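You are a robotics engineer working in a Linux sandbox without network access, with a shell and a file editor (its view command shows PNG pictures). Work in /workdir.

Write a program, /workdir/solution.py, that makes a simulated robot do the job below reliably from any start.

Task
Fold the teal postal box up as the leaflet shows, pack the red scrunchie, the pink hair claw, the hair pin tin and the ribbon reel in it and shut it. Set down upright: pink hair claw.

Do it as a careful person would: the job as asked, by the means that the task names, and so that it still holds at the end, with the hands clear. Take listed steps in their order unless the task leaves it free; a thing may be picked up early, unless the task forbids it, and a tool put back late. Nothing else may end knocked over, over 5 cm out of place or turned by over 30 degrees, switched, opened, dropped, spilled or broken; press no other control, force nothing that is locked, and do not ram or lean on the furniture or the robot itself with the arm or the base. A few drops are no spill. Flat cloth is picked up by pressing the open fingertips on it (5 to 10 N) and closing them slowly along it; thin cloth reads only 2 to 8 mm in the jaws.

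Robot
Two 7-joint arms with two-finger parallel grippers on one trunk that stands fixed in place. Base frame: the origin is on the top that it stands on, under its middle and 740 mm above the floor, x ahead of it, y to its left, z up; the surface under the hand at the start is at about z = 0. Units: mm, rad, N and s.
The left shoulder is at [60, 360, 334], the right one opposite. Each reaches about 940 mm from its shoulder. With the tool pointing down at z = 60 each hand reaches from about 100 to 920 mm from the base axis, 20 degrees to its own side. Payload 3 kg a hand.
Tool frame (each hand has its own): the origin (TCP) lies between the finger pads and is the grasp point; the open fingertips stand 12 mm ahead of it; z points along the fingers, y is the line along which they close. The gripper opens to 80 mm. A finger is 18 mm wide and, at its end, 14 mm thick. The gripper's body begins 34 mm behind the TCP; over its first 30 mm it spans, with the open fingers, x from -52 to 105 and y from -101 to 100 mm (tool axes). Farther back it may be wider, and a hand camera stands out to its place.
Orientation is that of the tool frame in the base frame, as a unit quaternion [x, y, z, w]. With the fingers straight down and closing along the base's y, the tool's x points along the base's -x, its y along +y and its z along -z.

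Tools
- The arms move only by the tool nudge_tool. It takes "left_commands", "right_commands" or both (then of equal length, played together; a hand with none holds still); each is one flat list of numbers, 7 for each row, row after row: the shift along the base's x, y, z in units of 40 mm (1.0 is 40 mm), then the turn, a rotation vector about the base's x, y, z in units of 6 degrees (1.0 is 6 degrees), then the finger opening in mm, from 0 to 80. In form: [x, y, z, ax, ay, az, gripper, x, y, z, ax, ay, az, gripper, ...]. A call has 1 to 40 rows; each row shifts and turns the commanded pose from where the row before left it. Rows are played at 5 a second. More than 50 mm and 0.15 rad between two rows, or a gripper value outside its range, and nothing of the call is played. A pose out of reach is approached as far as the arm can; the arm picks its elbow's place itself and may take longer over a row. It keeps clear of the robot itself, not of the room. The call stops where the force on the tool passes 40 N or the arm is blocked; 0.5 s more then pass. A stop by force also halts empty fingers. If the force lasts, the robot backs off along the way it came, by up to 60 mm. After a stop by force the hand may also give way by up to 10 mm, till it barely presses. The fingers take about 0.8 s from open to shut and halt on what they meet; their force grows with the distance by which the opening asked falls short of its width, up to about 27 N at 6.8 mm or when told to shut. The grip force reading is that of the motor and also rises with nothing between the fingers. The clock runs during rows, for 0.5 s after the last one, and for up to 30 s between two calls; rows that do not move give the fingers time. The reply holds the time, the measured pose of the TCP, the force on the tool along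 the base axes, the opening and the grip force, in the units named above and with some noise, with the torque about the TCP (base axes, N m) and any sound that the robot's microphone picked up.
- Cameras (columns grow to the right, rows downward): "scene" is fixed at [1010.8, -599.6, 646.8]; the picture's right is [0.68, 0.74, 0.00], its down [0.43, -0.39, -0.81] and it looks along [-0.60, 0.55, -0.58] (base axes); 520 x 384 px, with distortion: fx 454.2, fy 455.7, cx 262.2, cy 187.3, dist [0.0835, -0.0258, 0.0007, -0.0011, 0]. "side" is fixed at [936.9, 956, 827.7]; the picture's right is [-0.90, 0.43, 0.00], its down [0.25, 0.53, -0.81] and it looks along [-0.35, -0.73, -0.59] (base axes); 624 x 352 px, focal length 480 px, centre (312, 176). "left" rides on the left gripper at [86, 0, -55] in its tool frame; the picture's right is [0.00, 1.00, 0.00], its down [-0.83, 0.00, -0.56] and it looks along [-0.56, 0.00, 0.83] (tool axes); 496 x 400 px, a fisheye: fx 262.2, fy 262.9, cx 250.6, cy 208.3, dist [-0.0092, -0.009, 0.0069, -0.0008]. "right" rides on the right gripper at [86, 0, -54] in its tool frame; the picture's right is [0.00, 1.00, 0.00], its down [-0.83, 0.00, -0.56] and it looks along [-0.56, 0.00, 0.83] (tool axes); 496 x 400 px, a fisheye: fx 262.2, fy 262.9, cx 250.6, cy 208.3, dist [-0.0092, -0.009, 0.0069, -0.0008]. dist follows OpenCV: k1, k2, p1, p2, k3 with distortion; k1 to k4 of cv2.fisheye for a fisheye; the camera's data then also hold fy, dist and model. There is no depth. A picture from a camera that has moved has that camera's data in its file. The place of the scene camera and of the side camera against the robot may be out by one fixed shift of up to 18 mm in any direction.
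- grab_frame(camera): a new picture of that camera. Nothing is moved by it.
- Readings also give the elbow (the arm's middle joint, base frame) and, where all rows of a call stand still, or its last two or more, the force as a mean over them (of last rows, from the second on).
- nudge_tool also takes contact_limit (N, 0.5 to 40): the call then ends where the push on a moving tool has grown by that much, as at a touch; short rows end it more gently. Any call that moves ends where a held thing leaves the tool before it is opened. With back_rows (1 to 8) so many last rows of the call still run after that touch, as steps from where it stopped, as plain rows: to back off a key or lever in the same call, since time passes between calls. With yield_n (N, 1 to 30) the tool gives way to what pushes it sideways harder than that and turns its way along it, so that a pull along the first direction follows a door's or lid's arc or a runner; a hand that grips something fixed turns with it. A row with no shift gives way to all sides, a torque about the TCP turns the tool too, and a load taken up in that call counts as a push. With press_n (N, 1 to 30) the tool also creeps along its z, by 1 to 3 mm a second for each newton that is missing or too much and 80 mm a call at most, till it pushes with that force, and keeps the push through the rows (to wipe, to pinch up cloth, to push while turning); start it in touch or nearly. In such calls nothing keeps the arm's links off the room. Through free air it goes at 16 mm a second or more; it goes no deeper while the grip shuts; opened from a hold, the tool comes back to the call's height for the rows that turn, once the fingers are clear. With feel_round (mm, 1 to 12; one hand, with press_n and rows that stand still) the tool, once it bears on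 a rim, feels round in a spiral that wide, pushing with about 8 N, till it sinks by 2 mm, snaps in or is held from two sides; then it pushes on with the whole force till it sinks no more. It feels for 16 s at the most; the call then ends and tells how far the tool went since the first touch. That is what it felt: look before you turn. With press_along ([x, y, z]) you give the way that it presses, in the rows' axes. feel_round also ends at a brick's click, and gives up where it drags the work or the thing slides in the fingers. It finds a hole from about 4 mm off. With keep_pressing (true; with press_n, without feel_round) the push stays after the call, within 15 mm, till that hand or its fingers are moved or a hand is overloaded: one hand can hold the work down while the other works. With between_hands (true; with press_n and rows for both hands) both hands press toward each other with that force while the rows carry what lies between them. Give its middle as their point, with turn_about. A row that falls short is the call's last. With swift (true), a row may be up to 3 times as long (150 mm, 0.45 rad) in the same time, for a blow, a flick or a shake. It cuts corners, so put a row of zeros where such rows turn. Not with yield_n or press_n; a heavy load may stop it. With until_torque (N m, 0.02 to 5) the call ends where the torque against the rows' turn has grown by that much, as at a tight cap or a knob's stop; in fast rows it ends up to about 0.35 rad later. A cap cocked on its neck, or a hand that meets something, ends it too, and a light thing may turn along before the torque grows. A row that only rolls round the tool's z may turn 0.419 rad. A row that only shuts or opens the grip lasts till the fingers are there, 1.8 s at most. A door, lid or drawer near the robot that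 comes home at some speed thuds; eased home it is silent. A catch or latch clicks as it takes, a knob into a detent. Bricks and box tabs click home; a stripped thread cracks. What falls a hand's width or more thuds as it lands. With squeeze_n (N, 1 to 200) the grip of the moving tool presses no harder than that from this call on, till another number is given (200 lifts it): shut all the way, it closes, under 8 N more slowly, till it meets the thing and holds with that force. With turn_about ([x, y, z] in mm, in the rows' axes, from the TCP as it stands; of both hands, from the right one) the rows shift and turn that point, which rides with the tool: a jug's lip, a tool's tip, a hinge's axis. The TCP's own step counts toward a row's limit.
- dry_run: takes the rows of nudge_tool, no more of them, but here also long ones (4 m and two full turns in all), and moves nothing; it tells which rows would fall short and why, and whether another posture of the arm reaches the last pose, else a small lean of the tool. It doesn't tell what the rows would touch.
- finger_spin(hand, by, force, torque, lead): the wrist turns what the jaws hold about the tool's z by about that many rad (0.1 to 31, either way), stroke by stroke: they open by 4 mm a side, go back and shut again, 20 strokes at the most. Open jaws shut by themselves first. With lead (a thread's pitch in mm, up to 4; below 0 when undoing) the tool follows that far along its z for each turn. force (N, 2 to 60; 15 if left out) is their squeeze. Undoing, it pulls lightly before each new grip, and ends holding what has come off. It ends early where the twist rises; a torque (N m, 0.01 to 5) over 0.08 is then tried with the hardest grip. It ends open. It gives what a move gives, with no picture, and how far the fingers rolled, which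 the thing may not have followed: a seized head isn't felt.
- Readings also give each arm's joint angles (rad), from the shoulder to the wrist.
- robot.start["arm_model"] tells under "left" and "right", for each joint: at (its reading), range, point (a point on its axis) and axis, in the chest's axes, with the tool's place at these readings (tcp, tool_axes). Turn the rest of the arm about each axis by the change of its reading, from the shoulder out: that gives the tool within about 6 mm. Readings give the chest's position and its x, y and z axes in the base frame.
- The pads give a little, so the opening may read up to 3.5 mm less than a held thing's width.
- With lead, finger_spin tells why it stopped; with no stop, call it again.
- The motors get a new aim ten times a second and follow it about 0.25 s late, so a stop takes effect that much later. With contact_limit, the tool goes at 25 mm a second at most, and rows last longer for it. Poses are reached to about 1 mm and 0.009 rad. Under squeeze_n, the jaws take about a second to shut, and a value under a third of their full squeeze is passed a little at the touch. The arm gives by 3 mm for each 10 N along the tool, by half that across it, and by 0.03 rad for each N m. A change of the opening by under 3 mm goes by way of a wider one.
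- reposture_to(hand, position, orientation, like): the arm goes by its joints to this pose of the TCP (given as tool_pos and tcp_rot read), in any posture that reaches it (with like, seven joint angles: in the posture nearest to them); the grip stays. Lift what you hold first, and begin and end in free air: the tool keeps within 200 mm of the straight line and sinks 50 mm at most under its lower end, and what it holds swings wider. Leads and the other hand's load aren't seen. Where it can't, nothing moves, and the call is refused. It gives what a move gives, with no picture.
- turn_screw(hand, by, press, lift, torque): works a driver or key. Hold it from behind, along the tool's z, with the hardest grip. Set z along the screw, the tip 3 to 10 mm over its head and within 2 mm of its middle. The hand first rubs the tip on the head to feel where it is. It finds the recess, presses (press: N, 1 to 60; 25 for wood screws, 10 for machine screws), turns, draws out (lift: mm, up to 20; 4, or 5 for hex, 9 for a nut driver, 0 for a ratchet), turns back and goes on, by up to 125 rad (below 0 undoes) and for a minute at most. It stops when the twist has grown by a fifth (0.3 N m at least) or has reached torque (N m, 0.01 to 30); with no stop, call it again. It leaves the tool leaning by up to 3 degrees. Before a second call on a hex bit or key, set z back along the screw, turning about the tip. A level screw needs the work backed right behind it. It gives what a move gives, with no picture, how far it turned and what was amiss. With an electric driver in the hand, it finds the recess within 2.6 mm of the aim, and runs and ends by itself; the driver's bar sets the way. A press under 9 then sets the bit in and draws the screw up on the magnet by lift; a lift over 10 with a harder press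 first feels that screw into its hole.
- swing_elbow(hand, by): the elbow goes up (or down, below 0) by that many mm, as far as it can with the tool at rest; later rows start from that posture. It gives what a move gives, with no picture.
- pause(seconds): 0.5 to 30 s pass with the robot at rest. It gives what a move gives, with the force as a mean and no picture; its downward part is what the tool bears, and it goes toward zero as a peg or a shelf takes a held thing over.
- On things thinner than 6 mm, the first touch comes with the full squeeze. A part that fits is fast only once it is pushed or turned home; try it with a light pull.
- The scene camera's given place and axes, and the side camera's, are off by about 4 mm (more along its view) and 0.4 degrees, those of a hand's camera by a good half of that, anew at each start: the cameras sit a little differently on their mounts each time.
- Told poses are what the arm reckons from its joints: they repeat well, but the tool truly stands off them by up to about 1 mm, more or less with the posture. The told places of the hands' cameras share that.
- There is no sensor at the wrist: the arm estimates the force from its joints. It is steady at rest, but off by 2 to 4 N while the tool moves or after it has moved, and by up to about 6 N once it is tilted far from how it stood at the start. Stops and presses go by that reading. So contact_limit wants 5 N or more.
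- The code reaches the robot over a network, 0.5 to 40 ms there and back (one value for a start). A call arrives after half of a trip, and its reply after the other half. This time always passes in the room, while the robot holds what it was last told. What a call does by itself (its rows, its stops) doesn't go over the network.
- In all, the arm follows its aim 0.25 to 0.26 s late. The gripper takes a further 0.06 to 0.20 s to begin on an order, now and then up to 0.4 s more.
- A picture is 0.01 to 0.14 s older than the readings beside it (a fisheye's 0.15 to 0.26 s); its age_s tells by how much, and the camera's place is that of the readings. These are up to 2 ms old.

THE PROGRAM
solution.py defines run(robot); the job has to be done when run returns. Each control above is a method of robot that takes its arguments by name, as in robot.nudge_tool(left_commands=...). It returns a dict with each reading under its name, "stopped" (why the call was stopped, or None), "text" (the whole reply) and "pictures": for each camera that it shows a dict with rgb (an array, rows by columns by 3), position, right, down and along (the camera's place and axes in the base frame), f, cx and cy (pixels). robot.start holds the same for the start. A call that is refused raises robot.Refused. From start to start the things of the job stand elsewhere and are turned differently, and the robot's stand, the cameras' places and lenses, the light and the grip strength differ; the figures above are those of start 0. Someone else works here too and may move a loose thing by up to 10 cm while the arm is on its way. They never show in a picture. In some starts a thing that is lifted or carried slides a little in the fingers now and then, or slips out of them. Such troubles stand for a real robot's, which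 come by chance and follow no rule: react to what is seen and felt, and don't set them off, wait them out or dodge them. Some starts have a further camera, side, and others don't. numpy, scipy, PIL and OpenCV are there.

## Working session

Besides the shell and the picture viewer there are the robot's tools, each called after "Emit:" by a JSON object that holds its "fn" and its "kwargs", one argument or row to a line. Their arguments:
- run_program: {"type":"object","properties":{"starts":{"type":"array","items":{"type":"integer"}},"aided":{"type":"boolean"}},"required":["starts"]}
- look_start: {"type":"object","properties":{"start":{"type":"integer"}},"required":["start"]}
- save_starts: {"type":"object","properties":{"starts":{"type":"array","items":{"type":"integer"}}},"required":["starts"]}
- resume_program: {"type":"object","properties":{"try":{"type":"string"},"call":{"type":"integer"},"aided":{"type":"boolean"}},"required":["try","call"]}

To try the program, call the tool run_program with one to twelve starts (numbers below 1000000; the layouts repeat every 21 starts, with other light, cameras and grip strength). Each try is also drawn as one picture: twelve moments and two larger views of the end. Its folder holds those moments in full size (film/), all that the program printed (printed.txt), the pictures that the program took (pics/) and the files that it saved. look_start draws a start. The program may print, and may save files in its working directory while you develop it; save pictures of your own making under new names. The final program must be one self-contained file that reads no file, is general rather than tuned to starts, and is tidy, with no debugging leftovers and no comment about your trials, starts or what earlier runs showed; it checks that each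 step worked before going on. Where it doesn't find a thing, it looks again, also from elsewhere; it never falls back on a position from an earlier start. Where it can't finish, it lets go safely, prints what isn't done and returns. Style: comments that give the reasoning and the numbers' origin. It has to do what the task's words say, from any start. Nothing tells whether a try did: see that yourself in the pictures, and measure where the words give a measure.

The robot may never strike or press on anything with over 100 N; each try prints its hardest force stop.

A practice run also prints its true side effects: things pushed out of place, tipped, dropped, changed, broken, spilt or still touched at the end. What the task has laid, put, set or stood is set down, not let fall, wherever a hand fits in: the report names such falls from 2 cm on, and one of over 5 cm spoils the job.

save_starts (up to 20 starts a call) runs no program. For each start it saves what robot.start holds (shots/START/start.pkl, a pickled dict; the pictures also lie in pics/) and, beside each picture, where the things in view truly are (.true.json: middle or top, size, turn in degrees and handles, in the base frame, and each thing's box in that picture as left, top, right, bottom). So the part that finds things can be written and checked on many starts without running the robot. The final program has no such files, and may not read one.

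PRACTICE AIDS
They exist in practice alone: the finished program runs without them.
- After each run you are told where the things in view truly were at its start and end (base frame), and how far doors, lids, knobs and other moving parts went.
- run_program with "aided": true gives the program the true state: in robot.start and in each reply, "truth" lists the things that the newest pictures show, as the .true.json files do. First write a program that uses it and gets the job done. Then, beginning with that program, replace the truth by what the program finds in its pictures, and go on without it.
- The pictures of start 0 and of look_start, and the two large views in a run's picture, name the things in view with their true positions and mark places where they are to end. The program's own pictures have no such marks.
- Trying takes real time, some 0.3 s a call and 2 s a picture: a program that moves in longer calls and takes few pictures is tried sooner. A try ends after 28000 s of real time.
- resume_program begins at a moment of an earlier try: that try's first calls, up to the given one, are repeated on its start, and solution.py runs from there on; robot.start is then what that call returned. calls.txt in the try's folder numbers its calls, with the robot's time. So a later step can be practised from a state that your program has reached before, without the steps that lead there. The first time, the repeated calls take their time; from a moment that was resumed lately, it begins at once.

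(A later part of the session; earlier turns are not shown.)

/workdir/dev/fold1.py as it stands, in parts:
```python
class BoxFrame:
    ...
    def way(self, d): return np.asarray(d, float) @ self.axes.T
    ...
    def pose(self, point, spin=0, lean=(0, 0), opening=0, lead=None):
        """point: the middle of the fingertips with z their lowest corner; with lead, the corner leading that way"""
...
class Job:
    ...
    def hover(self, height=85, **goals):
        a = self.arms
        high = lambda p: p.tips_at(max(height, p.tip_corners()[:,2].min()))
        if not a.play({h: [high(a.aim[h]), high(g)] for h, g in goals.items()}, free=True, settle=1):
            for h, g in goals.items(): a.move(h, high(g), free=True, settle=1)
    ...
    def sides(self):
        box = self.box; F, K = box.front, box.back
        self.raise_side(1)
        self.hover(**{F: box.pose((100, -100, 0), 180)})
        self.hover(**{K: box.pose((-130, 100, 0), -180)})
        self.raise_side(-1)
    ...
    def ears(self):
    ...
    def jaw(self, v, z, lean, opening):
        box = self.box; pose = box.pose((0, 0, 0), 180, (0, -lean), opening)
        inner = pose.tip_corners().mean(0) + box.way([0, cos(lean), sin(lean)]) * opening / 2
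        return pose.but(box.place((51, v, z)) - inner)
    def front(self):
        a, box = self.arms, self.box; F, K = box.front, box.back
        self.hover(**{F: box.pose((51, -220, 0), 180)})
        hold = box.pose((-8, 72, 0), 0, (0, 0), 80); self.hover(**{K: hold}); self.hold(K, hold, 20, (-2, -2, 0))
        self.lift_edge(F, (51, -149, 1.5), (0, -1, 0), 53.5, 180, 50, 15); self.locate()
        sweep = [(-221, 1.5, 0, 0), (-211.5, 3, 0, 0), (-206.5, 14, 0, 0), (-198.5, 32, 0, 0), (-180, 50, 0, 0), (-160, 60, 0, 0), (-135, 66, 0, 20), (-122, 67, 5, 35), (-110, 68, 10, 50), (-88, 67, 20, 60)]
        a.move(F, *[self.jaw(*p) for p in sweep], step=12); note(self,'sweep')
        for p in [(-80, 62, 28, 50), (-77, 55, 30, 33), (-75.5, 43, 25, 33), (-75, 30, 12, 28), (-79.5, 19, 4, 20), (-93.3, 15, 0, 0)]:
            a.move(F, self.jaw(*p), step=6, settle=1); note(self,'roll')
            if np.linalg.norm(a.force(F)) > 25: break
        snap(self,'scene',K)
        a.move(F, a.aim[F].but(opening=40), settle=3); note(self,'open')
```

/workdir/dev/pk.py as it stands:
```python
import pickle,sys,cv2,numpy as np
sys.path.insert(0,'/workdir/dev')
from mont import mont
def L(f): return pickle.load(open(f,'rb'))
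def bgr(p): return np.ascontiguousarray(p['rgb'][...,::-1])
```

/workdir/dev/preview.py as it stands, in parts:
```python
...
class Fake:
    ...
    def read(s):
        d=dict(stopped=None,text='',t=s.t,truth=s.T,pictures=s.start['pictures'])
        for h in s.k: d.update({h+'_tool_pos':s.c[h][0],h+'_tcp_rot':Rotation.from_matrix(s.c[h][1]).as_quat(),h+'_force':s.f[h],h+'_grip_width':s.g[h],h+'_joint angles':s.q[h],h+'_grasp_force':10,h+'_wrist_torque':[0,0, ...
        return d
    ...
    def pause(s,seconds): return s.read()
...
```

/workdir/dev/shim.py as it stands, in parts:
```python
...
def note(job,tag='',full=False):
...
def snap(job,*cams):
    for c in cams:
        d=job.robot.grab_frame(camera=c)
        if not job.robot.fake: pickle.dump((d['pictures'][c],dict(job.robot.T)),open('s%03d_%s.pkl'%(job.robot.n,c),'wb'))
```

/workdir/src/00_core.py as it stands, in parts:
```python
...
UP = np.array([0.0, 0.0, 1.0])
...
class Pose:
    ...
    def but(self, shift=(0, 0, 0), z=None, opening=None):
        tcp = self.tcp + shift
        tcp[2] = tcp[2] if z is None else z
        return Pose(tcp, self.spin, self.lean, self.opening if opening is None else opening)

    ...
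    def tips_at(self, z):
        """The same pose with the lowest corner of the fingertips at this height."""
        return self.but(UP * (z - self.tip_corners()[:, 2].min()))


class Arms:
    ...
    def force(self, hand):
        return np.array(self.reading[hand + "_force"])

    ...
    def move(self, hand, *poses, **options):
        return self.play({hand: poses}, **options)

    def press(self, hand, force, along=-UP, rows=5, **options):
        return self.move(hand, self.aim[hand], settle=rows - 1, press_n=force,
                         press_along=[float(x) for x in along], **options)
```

View /workdir/tmp/a.png

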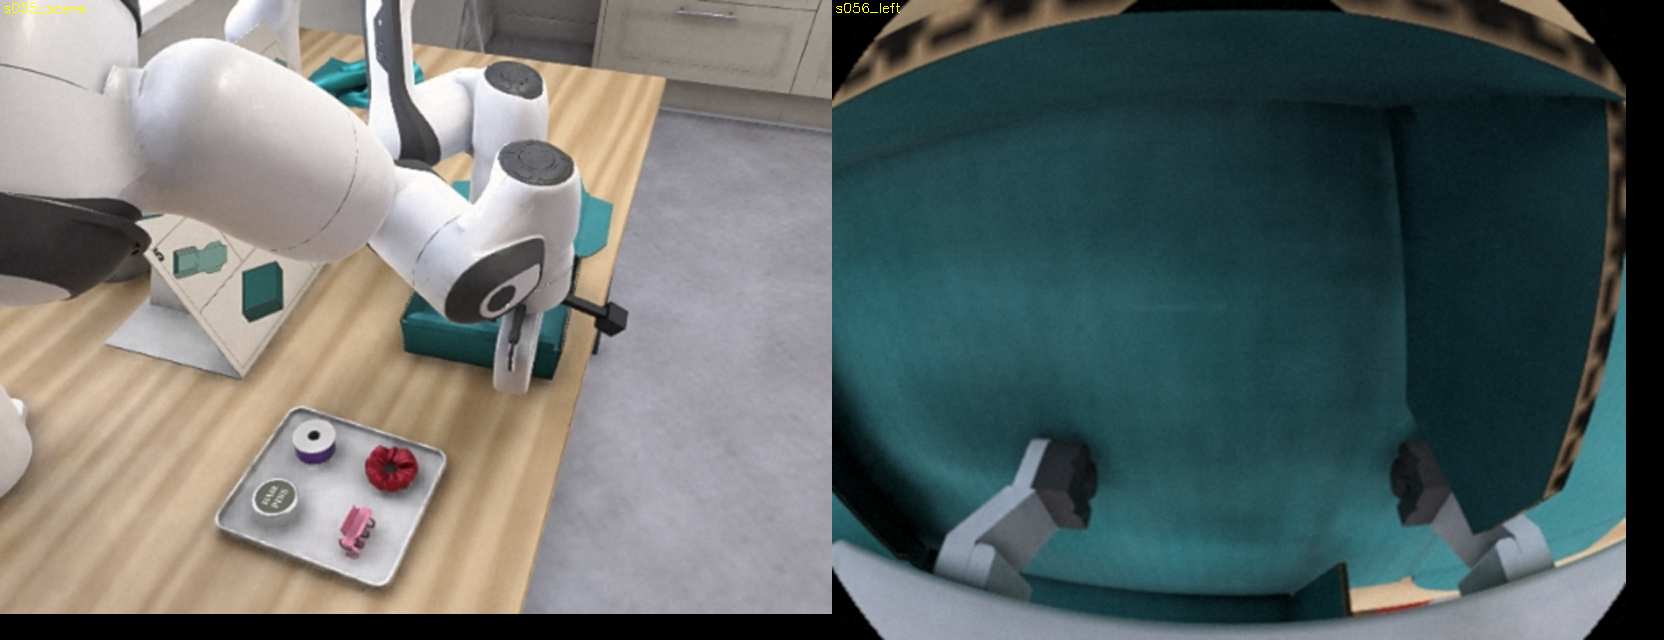

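```bash
cd /workdir; dev/mk <<'E'
    note(job,'start',True)
    for p in [(-66,52,22,40),(-56,46,15,45),(-56.5,40,10,43),(-57,35,5,42),(-59,30,2,39.5),(-62,24,0,36.5),(-66,20,0,32.5),(-70,16,0,28.5),(-79,13,0,19.5),(-93.3,13,0,0)]:
        a.move(F, job.jaw(*p), step=6, settle=2); note(job,'roll')
        if np.linalg.norm(a.force(F)) > 30: 
            job.robot.pause(seconds=5); a.move(F,a.aim[F]); note(job,'wait')
            if np.linalg.norm(a.force(F)) > 30: break
    snap(job,'scene',K)
    a.move(F, a.aim[F].but(opening=50), settle=3); note(job,'open')
E
```

```text
(no output)
```

Emit:
{"fn": "resume_program", "kwargs": {
  "try": "031_start4",
  "call": 95,
  "aided": true
}}

```text
start 4: the program ran to its end; ended at 221 s after 13 calls; force stops 0; side effects: post box is still touched; post box inner is still touched; post box back is still touched; picture: runs/032_start4/film.png
truly, at the start (base frame, mm): teal postal box middle [526.0, 61.0, 2.0], turned 5.0 degrees; red scrunchie middle [495.0, -223.0, 14.0], its own corners [[517.0, -240.0, 14.0], [516.0, -204.0, 13.0], [472.0, -204.0, 13.0], [471.0, -238.0, 14.0]], 73% lying open; teal postal box inside top [526.0, 63.0, 3.0], turned 5.0 degrees; pink hair claw middle [491.0, -305.0, 19.0], turned 87.0 degrees; hair pin tin middle [401.0, -301.0, 14.0], turned 87.0 degrees; ribbon reel middle [405.0, -219.0, 15.0], turned 87.0 degrees; teal postal box right side middle [642.0, 71.0, 2.0], turned to 0.0 degrees (shut 90.0, open 0.0); teal postal box right back ear middle [632.0, 191.0, 2.0], turned to 0.0 degrees (shut 90.0, open 0.0); teal postal box back wall middle [516.0, 182.0, 2.0], turned to -0.0 degrees (shut 90.0, open 0.0); teal postal box right front ear middle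 [652.0, -51.0, 2.0], turned to -0.0 degrees (shut 90.0, open 0.0); teal postal box front wall middle [536.0, -60.0, 2.0], turned to -0.0 degrees (shut 90.0, open 0.0); order tray middle [448.0, -262.0, 6.0], turned 87.0 degrees; teal postal box right lid wing middle [612.0, 310.0, 2.0], turned to 0.0 degrees (shut 90.0, open 0.0); teal postal box wall top middle [539.0, -87.0, 2.0], turned to -0.0 degrees (shut 90.0, open 0.0); teal postal box left side middle [411.0, 52.0, 2.0], turned to 0.0 degrees (shut 90.0, open 0.0); teal postal box lid middle [507.0, 298.0, 2.0], turned to 0.0 degrees (shut 90.0, open 0.0)
truly, at the end (base frame, mm): teal postal box middle [527.0, 61.0, 2.0], turned 4.0 degrees; red scrunchie middle [495.0, -223.0, 14.0], its own corners [[517.0, -240.0, 14.0], [516.0, -204.0, 13.0], [472.0, -204.0, 13.0], [471.0, -238.0, 14.0]], 73% lying open; teal postal box inside top [527.0, 63.0, 3.0], turned 4.0 degrees; pink hair claw middle [491.0, -305.0, 19.0], turned 87.0 degrees; hair pin tin middle [401.0, -301.0, 14.0], turned 87.0 degrees; ribbon reel middle [405.0, -219.0, 15.0], turned 87.0 degrees; teal postal box right front ear middle [597.0, -28.0, 28.0], turned to 89.4 degrees (shut 90.0, open 0.0); teal postal box front wall middle [534.0, -36.0, 26.0], turned to 88.6 degrees (shut 90.0, open 0.0); teal postal box back wall middle [520.0, 182.0, 2.0], turned to 0.0 degrees (shut 90.0, open 0.0); teal postal box inner wall middle [533.0, -20.0, 35.0], turned to 110.3 degrees (shut 90.0, open 0.0); teal postal box wall top middle [533.0, -34.0, 53.0], turned to 40.2 degrees (shut 90.0, open 0.0); teal postal box left back ear middle [455.0, 156.0, 27.0], turned to 77.8 degrees (shut 90.0, open 0.0); teal postal box right back ear middle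 [587.0, 164.0, 27.0], turned to 77.9 degrees (shut 90.0, open 0.0); teal postal box right side middle [620.0, 67.0, 26.0], turned to 87.0 degrees (shut 90.0, open 0.0); teal postal box left side middle [435.0, 55.0, 26.0], turned to 87.0 degrees (shut 90.0, open 0.0); teal postal box left front ear middle [470.0, -36.0, 28.0], turned to 89.4 degrees (shut 90.0, open 0.0)
truly, parts that move: teal postal box right side turns from 90 (shut) to 0 (open) degrees: 0 at the start, 0 to 89.3 on the way, 87 at the end; teal postal box right back ear turns from 90 (shut) to 0 (open) degrees: 0 at the start, -0.4 to 146.2 on the way, 77.9 at the end; teal postal box back wall turns from 90 (shut) to 0 (open) degrees: -0 at the start, -0.9 to 0.4 on the way, 0 at the end; teal postal box right front ear turns from 90 (shut) to 0 (open) degrees: -0 at the start, -0.4 to 146.4 on the way, 89.4 at the end; teal postal box front wall turns from 90 (shut) to 0 (open) degrees: -0 at the start, -1 to 91.1 on the way, 88.6 at the end; teal postal box right lid wing turns from 90 (shut) to 0 (open) degrees: 0 at the start, 0 to 0.1 on the way, 0.1 at the end; teal postal box wall top turns from 90 (shut) to 0 (open) degrees: -0 at the start, -0.1 to 55.1 on the way, 40.2 at the end; teal postal box left side turns from 90 (shut) to 0 (open) degrees: 0 at the start, 0 to 139 on the way, 87 at the end
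```

```bash
cd /workdir; dev/log
```

```text
#0 t206 start box 528 62 3.8 LS79 RS79 LFE89 RFE89 LBE78 RBE78 FW85 WT24 IW72 BW0 |F 51 -90 49.2 f -2 -0 8 g34 |K -8 72 3.4 f -3 7 20 g80
#1 t208 roll box 528 62 3.8 LFE94 RFE94 FW91 WT22 IW75 |F 52 -85 46.6 f -0 -1 11 g40 |K -8 72 3.4 f -2 7 19 g80
#2 t209 roll box 528 62 3.8 LS81 RS81 LFE92 RFE92 WT18 IW88 |F 51 -77 40.6 f 1 1 9 g45 |K -8 72 3.4 f -2 6 18 g80
#3 t210 roll box 528 62 3.8 LFE90 RFE90 FW89 IW96 |F 51 -77 36.6 f -0 2 7 g44 |K -8 72 3.4 f -2 6 19 g80
#4 t212 roll box 528 62 3.8 LS82 RS82 WT20 IW101 |F 51 -77 33.7 f 0 3 8 g44 |K -8 72 3.4 f -2 6 19 g80
#5 t213 roll box 528 62 3.8 WT21 IW105 |F 51 -78 31.1 f 0 1 9 g41 |K -8 72 3.4 f -3 6 19 g80
#6 t214 roll box 528 62 3.8 LS84 RS84 WT23 IW110 |F 51 -79 27.3 f -2 3 13 g38 |K -8 72 3.4 f -3 6 19 g80
#7 t215 roll box 528 62 3.8 WT28 IW113 |F 51 -81 22.9 f -3 1 12 g34 |K -8 72 3.4 f -3 6 19 g80
#8 t217 roll box 528 62 3.8 LS86 RS86 WT35 IW115 |F 51 -83 17.6 f -1 0 8 g29 |K -8 72 3.4 f -4 6 19 g80
#9 t218 roll box 528 62 3.8 LS87 RS87 WT43 IW121 |F 51 -88 13.0 f -1 0 8 g20 |K -8 72 3.4 f -3 6 19 g80
#10 t219 roll box 528 61 3.7 FW91 WT54 IW124 |F 51 -93 11.0 f 2 3 4 g9 |K -8 72 3.4 f -2 4 17 g80
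#13 t221 open box 527 61 3.8 FW89 WT40 IW110 |F 50 -92 10.6 f -3 6 2 g51 |K -8 72 3.4 f -2 3 17 g80
```

```bash
cd /workdir; dev/mk <<'E'
    note(job,'start',True)
    a.move(F, job.jaw(-87.5,12,0,10), step=6, settle=2); note(job,'roll')
    for f in (10,15,20,25):
        a.press(F,f,rows=5); note(job,'press%d'%f)
    a.move(F, a.aim[F].but(opening=0), settle=3); note(job,'shut')
    a.move(F, a.aim[F].but(UP*10,opening=50), settle=3); note(job,'open')
E
```

```text
(no output)
```

Emit:
{"fn": "resume_program", "kwargs": {
  "try": "032_start4",
  "call": 104,
  "aided": true
}}

```text
start 4: the program ran to its end; ended at 228 s after 7 calls; force stops 0; side effects: post box is still touched; post box inner is still touched; post box back is still touched; post box roll is still touched; picture: runs/033_start4/film.png
truly, at the start (base frame, mm): teal postal box middle [526.0, 61.0, 2.0], turned 5.0 degrees; red scrunchie middle [495.0, -223.0, 14.0], its own corners [[517.0, -240.0, 14.0], [516.0, -204.0, 13.0], [472.0, -204.0, 13.0], [471.0, -238.0, 14.0]], 73% lying open; teal postal box inside top [526.0, 63.0, 3.0], turned 5.0 degrees; pink hair claw middle [491.0, -305.0, 19.0], turned 87.0 degrees; hair pin tin middle [401.0, -301.0, 14.0], turned 87.0 degrees; ribbon reel middle [405.0, -219.0, 15.0], turned 87.0 degrees; teal postal box right side middle [642.0, 71.0, 2.0], turned to 0.0 degrees (shut 90.0, open 0.0); teal postal box right back ear middle [632.0, 191.0, 2.0], turned to 0.0 degrees (shut 90.0, open 0.0); teal postal box back wall middle [516.0, 182.0, 2.0], turned to -0.0 degrees (shut 90.0, open 0.0); teal postal box right front ear middle [652.0, -51.0, 2.0], turned to -0.0 degrees (shut 90.0, open 0.0); teal postal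 box front wall middle [536.0, -60.0, 2.0], turned to -0.0 degrees (shut 90.0, open 0.0); order tray middle [448.0, -262.0, 6.0], turned 87.0 degrees; teal postal box right lid wing middle [612.0, 310.0, 2.0], turned to 0.0 degrees (shut 90.0, open 0.0); teal postal box wall top middle [539.0, -87.0, 2.0], turned to -0.0 degrees (shut 90.0, open 0.0); teal postal box left side middle [411.0, 52.0, 2.0], turned to 0.0 degrees (shut 90.0, open 0.0); teal postal box lid middle [507.0, 298.0, 2.0], turned to 0.0 degrees (shut 90.0, open 0.0)
truly, at the end (base frame, mm): teal postal box middle [527.0, 61.0, 2.0], turned 4.0 degrees; red scrunchie middle [495.0, -223.0, 14.0], its own corners [[517.0, -240.0, 14.0], [516.0, -204.0, 13.0], [472.0, -204.0, 13.0], [471.0, -238.0, 14.0]], 73% lying open; teal postal box inside top [527.0, 63.0, 3.0], turned 4.0 degrees; pink hair claw middle [491.0, -305.0, 19.0], turned 87.0 degrees; hair pin tin middle [401.0, -301.0, 14.0], turned 87.0 degrees; ribbon reel middle [405.0, -219.0, 15.0], turned 87.0 degrees; teal postal box right front ear middle [597.0, -28.0, 27.0], turned to 89.6 degrees (shut 90.0, open 0.0); teal postal box front wall middle [533.0, -36.0, 26.0], turned to 89.4 degrees (shut 90.0, open 0.0); teal postal box back wall middle [520.0, 182.0, 2.0], turned to 0.1 degrees (shut 90.0, open 0.0); teal postal box inner wall middle [532.0, -19.0, 34.0], turned to 101.6 degrees (shut 90.0, open 0.0); teal postal box wall top middle [533.0, -33.0, 53.0], turned to 50.9 degrees (shut 90.0, open 0.0); teal postal box left back ear middle [456.0, 156.0, 27.0], turned to 77.8 degrees (shut 90.0, open 0.0); teal postal box right back ear middle [587.0, 164.0, 27.0], turned to 77.9 degrees (shut 90.0, open 0.0); teal postal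 box right side middle [620.0, 67.0, 26.0], turned to 87.3 degrees (shut 90.0, open 0.0); teal postal box left side middle [435.0, 55.0, 26.0], turned to 87.3 degrees (shut 90.0, open 0.0); teal postal box left front ear middle [470.0, -36.0, 27.0], turned to 89.6 degrees (shut 90.0, open 0.0)
truly, parts that move: teal postal box right side turns from 90 (shut) to 0 (open) degrees: 0 at the start, 0 to 88.1 on the way, 87.3 at the end; teal postal box right back ear turns from 90 (shut) to 0 (open) degrees: 0 at the start, 0 to 78 on the way, 77.9 at the end; teal postal box back wall turns from 90 (shut) to 0 (open) degrees: -0 at the start, -0 to 0.1 on the way, 0.1 at the end; teal postal box right front ear turns from 90 (shut) to 0 (open) degrees: -0 at the start, -0 to 93.5 on the way, 89.6 at the end; teal postal box front wall turns from 90 (shut) to 0 (open) degrees: -0 at the start, -0 to 91.1 on the way, 89.4 at the end; teal postal box right lid wing turns from 90 (shut) to 0 (open) degrees: 0 at the start, 0 to 0 on the way, 0 at the end; teal postal box wall top turns from 90 (shut) to 0 (open) degrees: -0 at the start, -0 to 62.6 on the way, 50.9 at the end; teal postal box left side turns from 90 (shut) to 0 (open) degrees: 0 at the start, 0 to 88.1 on the way, 87.3 at the end
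```

```bash
cd /workdir; dev/log
```

```text
#0 t218 start box 528 62 3.8 LS87 RS87 LFE90 RFE90 LBE78 RBE78 FW90 WT43 IW121 BW0 |F 51 -88 13.0 f -1 0 8 g20 |K -8 72 3.5 f -3 6 19 g80
#1 t219 roll box 528 62 3.7 WT51 IW123 |F 51 -92 10.0 f 1 5 3 g12 |K -8 72 3.5 f -3 4 17 g80
#2 t220 press10 box 528 62 3.7 WT56 IW121 |F 51 -92 9.5 f -3 4 10 g11 |K -8 71 3.5 f -3 4 17 g80
#3 t222 press15 box 528 61 3.7 WT57 |F 51 -92 9.3 f -5 3 14 g11 |K -8 72 3.5 f -3 4 17 g80
#4 t224 press20 box 528 61 3.7 LS88 RS88 WT58 IW119 |F 51 -92 9.2 f -3 2 18 g11 |K -8 72 3.5 f -3 4 17 g80
#5 t225 press25 box 528 61 3.7 WT60 IW116 |F 51 -92 9.0 f -6 -0 24 g11 |K -8 72 3.5 f -3 4 16 g80
#6 t227 shut box 528 61 3.7 WT63 |F 51 -93 8.7 f -7 -3 27 g9 |K -8 72 3.5 f -3 5 15 g80
#7 t228 open box 527 61 3.7 WT51 IW102 |F 51 -92 9.9 f -1 1 6 g50 |K -8 72 3.5 f -3 4 16 g80
```

```bash
cd /workdir; sed -i 's/txt=.box %.0f %.0f %.1f.%(\*fr.origin/txt="box %.0f %.0f %.1f"%(*fr.origin/' dev/shim.py; dev/mk <<'E'
    note(job,'start',True); job.robot.strict=False
    a.press(F,30,rows=5); note(job,'press30')
    p=a.aim[F]; w=lambda *d:p.but(box.way(d))
    a.move(F,w(-4,0,0),w(0,0,0),w(-4,0,0),w(0,0,0),step=2,press_n=27,press_along=[0,0,-1]); note(job,'wig u')
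    p=a.aim[F]
    a.move(F,w(0,-1,0),settle=4,press_n=27,press_along=[0,0,-1]); note(job,'v-1')
    a.move(F,w(0,-2,0),settle=4,press_n=27,press_along=[0,0,-1]); note(job,'v-2')
    for k in range(3):
        a.move(F,a.aim[F].but(opening=0),settle=5,press_n=27,press_along=[0,0,-1]); note(job,'shut')
        a.move(F,a.aim[F].but(opening=14),settle=5,press_n=27,press_along=[0,0,-1]); note(job,'14')
    job.robot.pause(seconds=15)
    a.move(F,a.aim[F].but(opening=0),settle=5,press_n=27,press_along=[0,0,-1]); note(job,'shut')
E
```

```text
(no output)
```

Emit:
{"fn": "resume_program", "kwargs": {
  "try": "033_start4",
  "call": 109,
  "aided": true
}}

```text
start 4: the program ran to its end; ended at 261 s after 12 calls; force stops 0; side effects: post box is still touched; post box front is still touched; post box inner is still touched; post box back is still touched; post box roll is still touched; picture: runs/034_start4/film.png
truly, at the start (base frame, mm): teal postal box middle [526.0, 61.0, 2.0], turned 5.0 degrees; red scrunchie middle [495.0, -223.0, 14.0], its own corners [[517.0, -240.0, 14.0], [516.0, -204.0, 13.0], [472.0, -204.0, 13.0], [471.0, -238.0, 14.0]], 73% lying open; teal postal box inside top [526.0, 63.0, 3.0], turned 5.0 degrees; pink hair claw middle [491.0, -305.0, 19.0], turned 87.0 degrees; hair pin tin middle [401.0, -301.0, 14.0], turned 87.0 degrees; ribbon reel middle [405.0, -219.0, 15.0], turned 87.0 degrees; teal postal box right side middle [642.0, 71.0, 2.0], turned to 0.0 degrees (shut 90.0, open 0.0); teal postal box right back ear middle [632.0, 191.0, 2.0], turned to 0.0 degrees (shut 90.0, open 0.0); teal postal box back wall middle [516.0, 182.0, 2.0], turned to -0.0 degrees (shut 90.0, open 0.0); teal postal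 box right front ear middle [652.0, -51.0, 2.0], turned to -0.0 degrees (shut 90.0, open 0.0); teal postal box front wall middle [536.0, -60.0, 2.0], turned to -0.0 degrees (shut 90.0, open 0.0); order tray middle [448.0, -262.0, 6.0], turned 87.0 degrees; teal postal box right lid wing middle [612.0, 310.0, 2.0], turned to 0.0 degrees (shut 90.0, open 0.0); teal postal box wall top middle [539.0, -87.0, 2.0], turned to -0.0 degrees (shut 90.0, open 0.0); teal postal box left side middle [411.0, 52.0, 2.0], turned to 0.0 degrees (shut 90.0, open 0.0); teal postal box lid middle [507.0, 298.0, 2.0], turned to 0.0 degrees (shut 90.0, open 0.0)
truly, at the end (base frame, mm): teal postal box middle [528.0, 61.0, 2.0], turned 4.0 degrees; red scrunchie middle [495.0, -223.0, 14.0], its own corners [[517.0, -240.0, 14.0], [516.0, -204.0, 13.0], [472.0, -204.0, 13.0], [471.0, -238.0, 14.0]], 73% lying open; teal postal box inside top [528.0, 63.0, 3.0], turned 4.0 degrees; pink hair claw middle [491.0, -305.0, 19.0], turned 87.0 degrees; hair pin tin middle [401.0, -301.0, 14.0], turned 87.0 degrees; ribbon reel middle [405.0, -219.0, 15.0], turned 87.0 degrees; teal postal box right front ear middle [597.0, -28.0, 26.0], turned to 89.6 degrees (shut 90.0, open 0.0); teal postal box back wall middle [520.0, 182.0, 2.0], turned to 0.0 degrees (shut 90.0, open 0.0); teal postal box front wall middle [534.0, -36.0, 26.0], turned to 89.6 degrees (shut 90.0, open 0.0); teal postal box inner wall middle [534.0, -29.0, 26.0], turned to 91.3 degrees (shut 90.0, open 0.0); teal postal box wall top middle [534.0, -32.0, 51.0], turned to 89.3 degrees (shut 90.0, open 0.0); teal postal box left back ear middle [457.0, 156.0, 26.0], turned to 77.7 degrees (shut 90.0, open 0.0); teal postal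 box right back ear middle [586.0, 164.0, 26.0], turned to 77.9 degrees (shut 90.0, open 0.0); teal postal box right side middle [620.0, 67.0, 26.0], turned to 89.2 degrees (shut 90.0, open 0.0); teal postal box left side middle [436.0, 55.0, 26.0], turned to 89.2 degrees (shut 90.0, open 0.0); teal postal box lid middle [512.0, 298.0, 2.0], turned to -0.0 degrees (shut 90.0, open 0.0)
truly, parts that move: teal postal box right side turns from 90 (shut) to 0 (open) degrees: 0 at the start, 0 to 89.2 on the way, 89.2 at the end; teal postal box right back ear turns from 90 (shut) to 0 (open) degrees: 0 at the start, 0 to 77.9 on the way, 77.9 at the end; teal postal box back wall turns from 90 (shut) to 0 (open) degrees: -0 at the start, -0 to 0.1 on the way, 0 at the end; teal postal box right front ear turns from 90 (shut) to 0 (open) degrees: -0 at the start, -0 to 90 on the way, 89.6 at the end; teal postal box front wall turns from 90 (shut) to 0 (open) degrees: -0 at the start, -0 to 90.5 on the way, 89.6 at the end; teal postal box right lid wing turns from 90 (shut) to 0 (open) degrees: 0 at the start, 0 to 0 on the way, 0 at the end; teal postal box wall top turns from 90 (shut) to 0 (open) degrees: -0 at the start, -0 to 89.3 on the way, 89.3 at the end; teal postal box left side turns from 90 (shut) to 0 (open) degrees: 0 at the start, 0 to 89.2 on the way, 89.2 at the end
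```

```bash
cd /workdir; dev/log
```

```text
#0 t225 start box 528 61 3.7 LS88 RS88 RFE90 LBE78 RBE78 FW90 WT60 IW116 BW0 LID-0 |F 51 -92 9.0 f -6 -0 24 g11 |K -8 72 3.5 f -3 4 16 g80
#1 t227 press30 box 528 61 3.7 WT72 IW102 |F 51 -91 7.7 f -9 -0 30 g14 |K -8 72 3.5 f -3 5 15 g80
#2 t229 wig u box 528 61 3.8 FW89 |F 51 -91 7.7 f -8 -0 29 g14 |K -8 72 3.5 f -3 5 17 g80
#3 t231 v-1 box 528 61 3.8  |F 51 -91 7.7 f -4 3 28 g14 |K -8 72 3.5 f -2 5 16 g80
#4 t232 v-2 box 528 61 3.8  |F 51 -91 7.7 f -6 5 28 g14 |K -8 72 3.5 f -2 5 16 g80
#5 t234 shut box 528 61 3.8 IW104 |F 51 -91 7.6 f -5 5 28 g14 |K -8 72 3.5 f -1 5 16 g80
#6 t236 14 box 528 61 3.8 WT71 |F 51 -91 7.7 f -5 6 28 g14 |K -8 72 3.5 f -2 4 17 g80
#7 t238 shut box 528 61 3.8 IW108 |F 51 -93 7.7 f -3 3 24 g11 |K -8 72 3.5 f -2 4 17 g80
#8 t240 14 box 528 61 3.8 WT70 |F 52 -93 7.8 f -1 5 27 g14 |K -8 72 3.5 f -2 4 17 g80
#9 t242 shut box 528 61 3.8 WT71 |F 51 -93 7.9 f -5 0 27 g9 |K -8 72 3.5 f -1 4 16 g80
  TXT 10 heard: click, click
#10 t244 14 box 528 61 3.7 LS89 RS89 WT83 IW96 |F 52 -92 6.3 f -2 3 27 g14 |K -8 71 3.5 f -1 3 17 g80
#12 t261 shut box 528 61 3.7 WT89 IW91 |F 52 -93 5.9 f -6 -0 26 g9 |K -9 72 3.2 f 0 2 17 g80
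```

```bash
cd /workdir; python3 - <<'E'
s=open('dev/fold1.py').read()
i=s.index("        for p in [(-80, 62, 28, 50)")
s=s[:i]+'''        self.roll()
    def roll(self):
        a, box = self.arms, self.box; F, K = box.front, box.back
        for p in [(-80, 62, 28, 50), (-72, 56, 27, 38), (-63, 51, 21, 42), (-57, 46, 15, 45), (-57, 35, 5, 42), (-62, 24, 0, 36.5), (-70, 16, 0, 28.5), (-79, 13, 0, 19.5), (-88.5, 12, 0, 9)]:
            a.move(F, self.jaw(*p), step=5); note(self,'roll')
        self.seat()
    def seat(self):
        a, box = self.arms, self.box; F, K = box.front, box.back
        a.press(F, 10)
        top = box.pose((-68, -90, 55), 0, (-15, 10))
        self.hover(**{K: top}, height=72); a.move(K, top.tips_at(59), free=True); note(self,'over')
        a.press(F, 22); note(self,'pressF')
        for f in (10, 16, 22): a.press(K, f); note(self,'pressK')
        a.move(F, a.aim[F].but(opening=0), settle=3); note(self,'shut')
        a.move(F, a.aim[F].but(opening=30), settle=3); note(self,'open')
'''
open('dev/fold1.py','w').write(s)
E
dev/mk <<'E'
    job.hover(330,**{K:box.pose((-60,130,330),0,(30,0),80),F:box.pose((0,-250,330),90)}); snap(job,K); job.locate(); job.sides(); job.ears(); job.front()
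E
python3 dev/preview.py 4
dev/mk <<'E'
    job.roll()
E
```

```text
4 t=191 held@11 arms=17; edge 3.0@17 arms=17; lift@19 arms=10; edge 3.0@24 arms=17; lift@26 arms=10; bent@34 arms=-1; free@35 arms=3; held@47 arms=11; edge 3.0@53 arms=10; lift@55 arms=3; edge 3.0@60 arms=8; lift@62 arms=3; bent@70 arms=8; free@71 arms=25; free@94 arms=22; sweep@169 arms=20; roll@171 arms=21; roll@172 arms=17; roll@173 arms=16; roll@173 arms=13; roll@174 arms=12; roll@175 arms=12; roll@176 arms=12; roll@177 arms=12; roll@178 arms=12; over@182 arms=-47; pressF@184 arms=-31; pressK@185 arms=-31; pressK@187 arms=-31; pressK@188 arms=-31; shut@189 arms=-31; open@191 arms=-31
```

Emit:
{"fn": "resume_program", "kwargs": {
  "try": "031_start4",
  "call": 93,
  "aided": true
}}

```text
start 4: the program ran to its end; ended at 228 s after 19 calls; force stops 0; side effects: post box is still touched; post box inner is still touched; post box roll is still touched; post box left back ear is still touched; picture: runs/035_start4/film.png
truly, at the start (base frame, mm): teal postal box middle [526.0, 61.0, 2.0], turned 5.0 degrees; red scrunchie middle [495.0, -223.0, 14.0], its own corners [[517.0, -240.0, 14.0], [516.0, -204.0, 13.0], [472.0, -204.0, 13.0], [471.0, -238.0, 14.0]], 73% lying open; teal postal box inside top [526.0, 63.0, 3.0], turned 5.0 degrees; pink hair claw middle [491.0, -305.0, 19.0], turned 87.0 degrees; hair pin tin middle [401.0, -301.0, 14.0], turned 87.0 degrees; ribbon reel middle [405.0, -219.0, 15.0], turned 87.0 degrees; teal postal box right side middle [642.0, 71.0, 2.0], turned to 0.0 degrees (shut 90.0, open 0.0); teal postal box right back ear middle [632.0, 191.0, 2.0], turned to 0.0 degrees (shut 90.0, open 0.0); teal postal box back wall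 middle [516.0, 182.0, 2.0], turned to -0.0 degrees (shut 90.0, open 0.0); teal postal box right front ear middle [652.0, -51.0, 2.0], turned to -0.0 degrees (shut 90.0, open 0.0); teal postal box front wall middle [536.0, -60.0, 2.0], turned to -0.0 degrees (shut 90.0, open 0.0); order tray middle [448.0, -262.0, 6.0], turned 87.0 degrees; teal postal box right lid wing middle [612.0, 310.0, 2.0], turned to 0.0 degrees (shut 90.0, open 0.0); teal postal box wall top middle [539.0, -87.0, 2.0], turned to -0.0 degrees (shut 90.0, open 0.0); teal postal box left side middle [411.0, 52.0, 2.0], turned to 0.0 degrees (shut 90.0, open 0.0); teal postal box lid middle [507.0, 298.0, 2.0], turned to 0.0 degrees (shut 90.0, open 0.0)
truly, at the end (base frame, mm): teal postal box middle [526.0, 62.0, 2.0], turned 4.0 degrees; red scrunchie middle [495.0, -223.0, 14.0], its own corners [[517.0, -240.0, 14.0], [516.0, -204.0, 13.0], [472.0, -204.0, 13.0], [471.0, -238.0, 14.0]], 73% lying open; teal postal box inside top [526.0, 64.0, 3.0], turned 4.0 degrees; pink hair claw middle [491.0, -305.0, 19.0], turned 87.0 degrees; hair pin tin middle [401.0, -301.0, 14.0], turned 87.0 degrees; ribbon reel middle [405.0, -219.0, 15.0], turned 87.0 degrees; teal postal box right front ear middle [596.0, -27.0, 27.0], turned to 89.5 degrees (shut 90.0, open 0.0); teal postal box front wall middle [533.0, -35.0, 26.0], turned to 89.3 degrees (shut 90.0, open 0.0); teal postal box inner wall middle [532.0, -23.0, 31.0], turned to 110.8 degrees (shut 90.0, open 0.0); teal postal box left side middle [436.0, 56.0, 26.0], turned to 91.6 degrees (shut 90.0, open 0.0); teal postal box wall top middle [533.0, -32.0, 53.0], turned to 54.0 degrees (shut 90.0, open 0.0); teal postal box left back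 ear middle [456.0, 157.0, 25.0], turned to 77.9 degrees (shut 90.0, open 0.0); teal postal box right side middle [619.0, 68.0, 26.0], turned to 87.8 degrees (shut 90.0, open 0.0); teal postal box left front ear middle [471.0, -35.0, 25.0], turned to 89.6 degrees (shut 90.0, open 0.0); teal postal box back wall middle [518.0, 183.0, 2.0], turned to 0.1 degrees (shut 90.0, open 0.0); teal postal box right back ear middle [585.0, 165.0, 27.0], turned to 77.8 degrees (shut 90.0, open 0.0)
truly, parts that move: teal postal box right side turns from 90 (shut) to 0 (open) degrees: 0 at the start, 0 to 89.3 on the way, 87.8 at the end; teal postal box right back ear turns from 90 (shut) to 0 (open) degrees: 0 at the start, -0.4 to 146.2 on the way, 77.8 at the end; teal postal box back wall turns from 90 (shut) to 0 (open) degrees: -0 at the start, -0.9 to 0.4 on the way, 0.1 at the end; teal postal box right front ear turns from 90 (shut) to 0 (open) degrees: -0 at the start, -0.4 to 146.4 on the way, 89.5 at the end; teal postal box front wall turns from 90 (shut) to 0 (open) degrees: -0 at the start, -1 to 91.1 on the way, 89.3 at the end; teal postal box right lid wing turns from 90 (shut) to 0 (open) degrees: 0 at the start, 0 to 0.1 on the way, 0.1 at the end; teal postal box wall top turns from 90 (shut) to 0 (open) degrees: -0 at the start, -0.1 to 61.6 on the way, 54 at the end; teal postal box left side turns from 90 (shut) to 0 (open) degrees: 0 at the start, 0 to 139 on the way, 91.6 at the end
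```

```bash
cd /workdir; dev/log
```

```text
#1 t205 roll box 528 62 4.0 LS79 RS79 LFE87 RFE87 LBE78 RBE78 FW81 WT22 IW64 |F 51 -103 51.3 f -1 1 7 g50 |K -8 72 3.4 f -3 7 20 g80
#2 t206 roll box 528 62 3.8 LFE94 RFE93 FW89 WT23 IW70 |F 51 -89 48.2 f -1 1 7 g39 |K -8 72 3.4 f -3 7 20 g80
#3 t207 roll box 528 62 3.8 FW91 WT20 IW76 |F 52 -84 46.6 f -1 -2 12 g42 |K -8 72 3.4 f -2 7 19 g80
#4 t208 roll box 528 62 3.8 LS80 RS80 LFE92 WT18 IW86 |F 52 -79 42.9 f -2 -2 12 g45 |K -8 72 3.4 f -1 7 18 g80
#5 t209 roll box 528 62 3.8 RFE92 IW94 |F 52 -77 40.9 f -2 -0 20 g42 |K -8 72 3.4 f -1 6 17 g80
#6 t210 roll box 528 62 3.8 LS82 RS82 WT20 IW102 |F 52 -78 35.3 f -6 -3 28 g39 |K -8 72 3.4 f -2 7 18 g80
#7 t212 roll box 528 62 3.8 LS84 RS84 LFE90 RFE90 FW89 WT27 IW110 |F 52 -82 28.1 f -4 1 29 g34 |K -8 72 3.4 f -2 7 19 g80
#8 t213 roll box 528 62 3.8 LS85 RS85 WT32 IW112 |F 53 -83 23.8 f 1 7 23 g29 |K -8 72 3.4 f -3 7 20 g80
#9 t213 roll box 528 62 3.8 WT39 IW114 |F 52 -86 20.1 f 1 12 18 g25 |K -8 71 3.5 f -2 4 17 g80
  TXT 11 left hand out of reach, approached as far as the arm can: row 5 (row 5: the arm would meet the other arm; short by 34.0 mm and 0.07 rad)
  TXT 12 left hand out of reach, approached as far as the arm can: row 1 (row 1: the arm would meet the other arm; short by 34.0 mm and 0.07 rad)
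  TXT 13 left hand out of reach, approached as far as the arm can: row 1 (row 1: the arm would meet the other arm; short by 34.0 mm and 0.07 rad)
#13 t218 over box 527 62 3.7 LS88 RS88 FW90 WT56 IW120 |F 52 -93 14.1 f -1 -0 4 g10 |K -33 8 66.3 f -1 -1 -1 g0
#14 t219 pressF box 526 62 3.8 WT59 IW119 |F 52 -93 8.7 f -4 -3 23 g10 |K -32 7 66.4 f -1 -1 -0 g0
#15 t221 pressK box 526 62 3.8  |F 52 -93 8.7 f -4 -2 23 g10 |K -33 7 44.2 f -1 -1 1 g0
#16 t222 pressK box 526 62 3.8  |F 52 -93 8.7 f -4 -3 23 g10 |K -32 7 15.6 f -0 -1 -1 g0
#17 t224 pressK box 526 62 3.8 LS92 WT60 IW117 |F 52 -92 8.6 f -3 -2 22 g10 |K -31 7 4.3 f -4 4 19 g0
#18 t226 shut box 526 62 4.0 WT62 |F 52 -93 8.5 f -4 -3 24 g9 |K -31 7 4.3 f -4 4 19 g0
#19 t228 open box 526 62 3.8 FW89 WT54 IW111 |F 52 -93 9.5 f -0 3 6 g30 |K -31 7 4.3 f -4 5 19 g0
```

```bash
cd /workdir; python3 - <<'E'
s=open('dev/fold1.py').read()
i=s.index("    def roll(self):")
s=s[:i]+'''    def roll(self):
        a, box = self.arms, self.box; F, K = box.front, box.back
        for p in [(-70, 68, 25, 52), (-52, 68, 28, 56), (-54.5, 58, 22, 50), (-56, 46, 15, 46.5), (-58, 35, 5, 42.5), (-63, 24, 0, 37), (-71, 16, 0, 29), (-79, 13, 0, 22), (-85, 12, 0, 18)]:
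            a.move(F, self.jaw(*p), step=5); note(self,'roll')
        self.seat()
    def seat(self):
        a, box = self.arms, self.box; F, K = box.front, box.back
        a.press(F, 10, -box.v); note(self,'side')
        for f in (10, 15, 20, 25, 30):
            a.press(F, f); note(self,'press')
        a.move(F, a.aim[F].but(UP*10,opening=40), settle=3); note(self,'open')
'''
open('dev/fold1.py','w').write(s)
E
dev/mk <<'E'
    job.roll()
E
```

```text
(no output)
```

Emit:
{"fn": "resume_program", "kwargs": {
  "try": "031_start4",
  "call": 93,
  "aided": true
}}

```text
start 4: the program ran to its end; ended at 212 s after 7 calls; force stops 1, the hardest at 40 N; side effects: post box is still touched; post box front is still touched; post box inner is still touched; post box back is still touched; picture: runs/036_start4/film.png
truly, at the start (base frame, mm): teal postal box middle [526.0, 61.0, 2.0], turned 5.0 degrees; red scrunchie middle [495.0, -223.0, 14.0], its own corners [[517.0, -240.0, 14.0], [516.0, -204.0, 13.0], [472.0, -204.0, 13.0], [471.0, -238.0, 14.0]], 73% lying open; teal postal box inside top [526.0, 63.0, 3.0], turned 5.0 degrees; pink hair claw middle [491.0, -305.0, 19.0], turned 87.0 degrees; hair pin tin middle [401.0, -301.0, 14.0], turned 87.0 degrees; ribbon reel middle [405.0, -219.0, 15.0], turned 87.0 degrees; teal postal box right side middle [642.0, 71.0, 2.0], turned to 0.0 degrees (shut 90.0, open 0.0); teal postal box right back ear middle [632.0, 191.0, 2.0], turned to 0.0 degrees (shut 90.0, open 0.0); teal postal box back wall middle [516.0, 182.0, 2.0], turned to -0.0 degrees (shut 90.0, open 0.0); teal postal box right front ear middle [652.0, -51.0, 2.0], turned to -0.0 degrees (shut 90.0, open 0.0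); teal postal box front wall middle [536.0, -60.0, 2.0], turned to -0.0 degrees (shut 90.0, open 0.0); order tray middle [448.0, -262.0, 6.0], turned 87.0 degrees; teal postal box right lid wing middle [612.0, 310.0, 2.0], turned to 0.0 degrees (shut 90.0, open 0.0); teal postal box wall top middle [539.0, -87.0, 2.0], turned to -0.0 degrees (shut 90.0, open 0.0); teal postal box left side middle [411.0, 52.0, 2.0], turned to 0.0 degrees (shut 90.0, open 0.0); teal postal box lid middle [507.0, 298.0, 2.0], turned to 0.0 degrees (shut 90.0, open 0.0)
truly, at the end (base frame, mm): teal postal box middle [528.0, 63.0, 2.0], turned 4.0 degrees; red scrunchie middle [495.0, -223.0, 14.0], its own corners [[517.0, -240.0, 14.0], [516.0, -204.0, 13.0], [472.0, -204.0, 13.0], [471.0, -238.0, 14.0]], 73% lying open; teal postal box inside top [528.0, 64.0, 3.0], turned 4.0 degrees; pink hair claw middle [491.0, -305.0, 19.0], turned 87.0 degrees; hair pin tin middle [401.0, -301.0, 14.0], turned 87.0 degrees; ribbon reel middle [405.0, -219.0, 15.0], turned 87.0 degrees; teal postal box right front ear middle [600.0, -26.0, 30.0], turned to 89.6 degrees (shut 90.0, open 0.0); teal postal box inner wall middle [533.0, -13.0, 42.0], turned to 107.2 degrees (shut 90.0, open 0.0); teal postal box back wall middle [520.0, 184.0, 2.0], turned to 0.1 degrees (shut 90.0, open 0.0); teal postal box wall top middle [535.0, -33.0, 54.0], turned to 22.0 degrees (shut 90.0, open 0.0); teal postal box front wall middle [535.0, -34.0, 27.0], turned to 89.2 degrees (shut 90.0, open 0.0); teal postal box left back ear middle [453.0, 157.0, 29.0], turned to 77.8 degrees (shut 90.0, open 0.0); teal postal box right back ear middle [589.0, 166.0, 29.0], turned to 77.9 degrees (shut 90.0, open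 0.0); teal postal box right side middle [622.0, 69.0, 26.0], turned to 83.1 degrees (shut 90.0, open 0.0); teal postal box left side middle [434.0, 56.0, 26.0], turned to 83.1 degrees (shut 90.0, open 0.0); teal postal box left front ear middle [469.0, -35.0, 30.0], turned to 89.6 degrees (shut 90.0, open 0.0)
truly, parts that move: teal postal box right side turns from 90 (shut) to 0 (open) degrees: 0 at the start, 0 to 83.1 on the way, 83.1 at the end; teal postal box right back ear turns from 90 (shut) to 0 (open) degrees: 0 at the start, 0 to 78 on the way, 77.9 at the end; teal postal box back wall turns from 90 (shut) to 0 (open) degrees: -0 at the start, -0 to 0.1 on the way, 0.1 at the end; teal postal box right front ear turns from 90 (shut) to 0 (open) degrees: -0 at the start, -0 to 93.5 on the way, 89.6 at the end; teal postal box front wall turns from 90 (shut) to 0 (open) degrees: -0 at the start, -0 to 91.1 on the way, 89.2 at the end; teal postal box right lid wing turns from 90 (shut) to 0 (open) degrees: 0 at the start, 0 to 0 on the way, 0 at the end; teal postal box wall top turns from 90 (shut) to 0 (open) degrees: -0 at the start, -0 to 22.5 on the way, 22 at the end; teal postal box left side turns from 90 (shut) to 0 (open) degrees: 0 at the start, 0 to 83.1 on the way, 83.1 at the end
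```

```bash
cd /workdir; dev/log
```

```text
#1 t205 roll box 528 62 4.0 LS79 RS79 LFE93 RFE93 LBE78 RBE78 FW91 WT18 IW50 |F 50 -94 56.2 f -2 -2 4 g52 |K -8 72 3.4 f -4 8 21 g80
#2 t206 roll box 528 62 3.8 WT20 IW57 |F 50 -77 54.2 f 1 -0 3 g56 |K -8 72 3.4 f -3 7 19 g80
#3 t208 roll box 528 62 3.8 LFE90 RFE90 FW88 WT22 IW70 |F 50 -77 48.4 f 0 2 7 g50 |K -8 72 3.4 f -2 7 19 g80
#4 t208 roll box 528 62 3.8 LFE92 RFE92 FW91 WT15 IW86 |F 50 -76 43.5 f -2 3 14 g47 |K -8 72 3.4 f -2 6 18 g80
#5 t210 roll box 528 62 3.8 LS81 RS81 WT16 IW96 |F 51 -77 40.0 f -4 2 17 g43 |K -8 72 3.4 f -1 6 19 g80
#6 t211 roll box 528 62 3.8 LS82 RS82 WT18 IW102 |F 51 -78 36.4 f -8 -1 29 g40 |K -8 72 3.4 f -2 6 18 g80
  STOP 7 stopped in row 2 (right hand): the force on the tool passed its limit at 40 N 
```

```bash
cd /workdir; python3 - <<'E'
s=open('dev/fold1.py').read()
s=s.replace('''        for p in [(-70, 68, 25, 52), (-52, 68, 28, 56), (-54.5, 58, 22, 50),''','''        a.move(F, *[self.jaw(*p) for p in [(-70, 68, 25, 52), (-52, 68, 28, 56), (-55, 65, 27, 54)]], step=6); note(self,'up')
        self.square(); self.locate()
        for p in [(-54.5, 58, 22, 50),''')
s+='''    def square(self):
        a, box = self.arms, self.box; F, K = box.front, box.back
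        ears = box.pose((0, 102, 56), -90, opening=80)
        self.hover(**{K: ears}, height=66); note(self,'over')
        a.move(K, ears, ears.tips_at(50), step=10)
        a.move(K, ears.tips_at(46).but(opening=72), ears.tips_at(43).but(opening=64), settle=1); note(self,'in')
        a.press(K, 16); note(self,'square')
'''
open('dev/fold1.py','w').write(s)
E
dev/mk <<'E'
    job.hover(330,**{K:box.pose((-60,130,330),0,(30,0),80),F:box.pose((0,-250,330),90)}); snap(job,K); job.locate(); job.sides(); job.ears(); job.front()
E
python3 dev/preview.py 4 | tr ';' '\n' | tail -22 | tr '\n' ';'
dev/mk <<'E'
    job.roll()
E
```

```text
 edge 3.0@53 arms=10; lift@55 arms=3; edge 3.0@60 arms=8; lift@62 arms=3; bent@70 arms=8; free@71 arms=25; free@94 arms=22; sweep@169 arms=20; up@172 arms=17; over@175 arms=13; roll@181 arms=16; roll@182 arms=12; roll@183 arms=16; roll@184 arms=23; roll@185 arms=29; side@186 arms=29; press@188 arms=29; press@189 arms=29; press@191 arms=29; press@192 arms=29; press@194 arms=29; open@195 arms=24;
```

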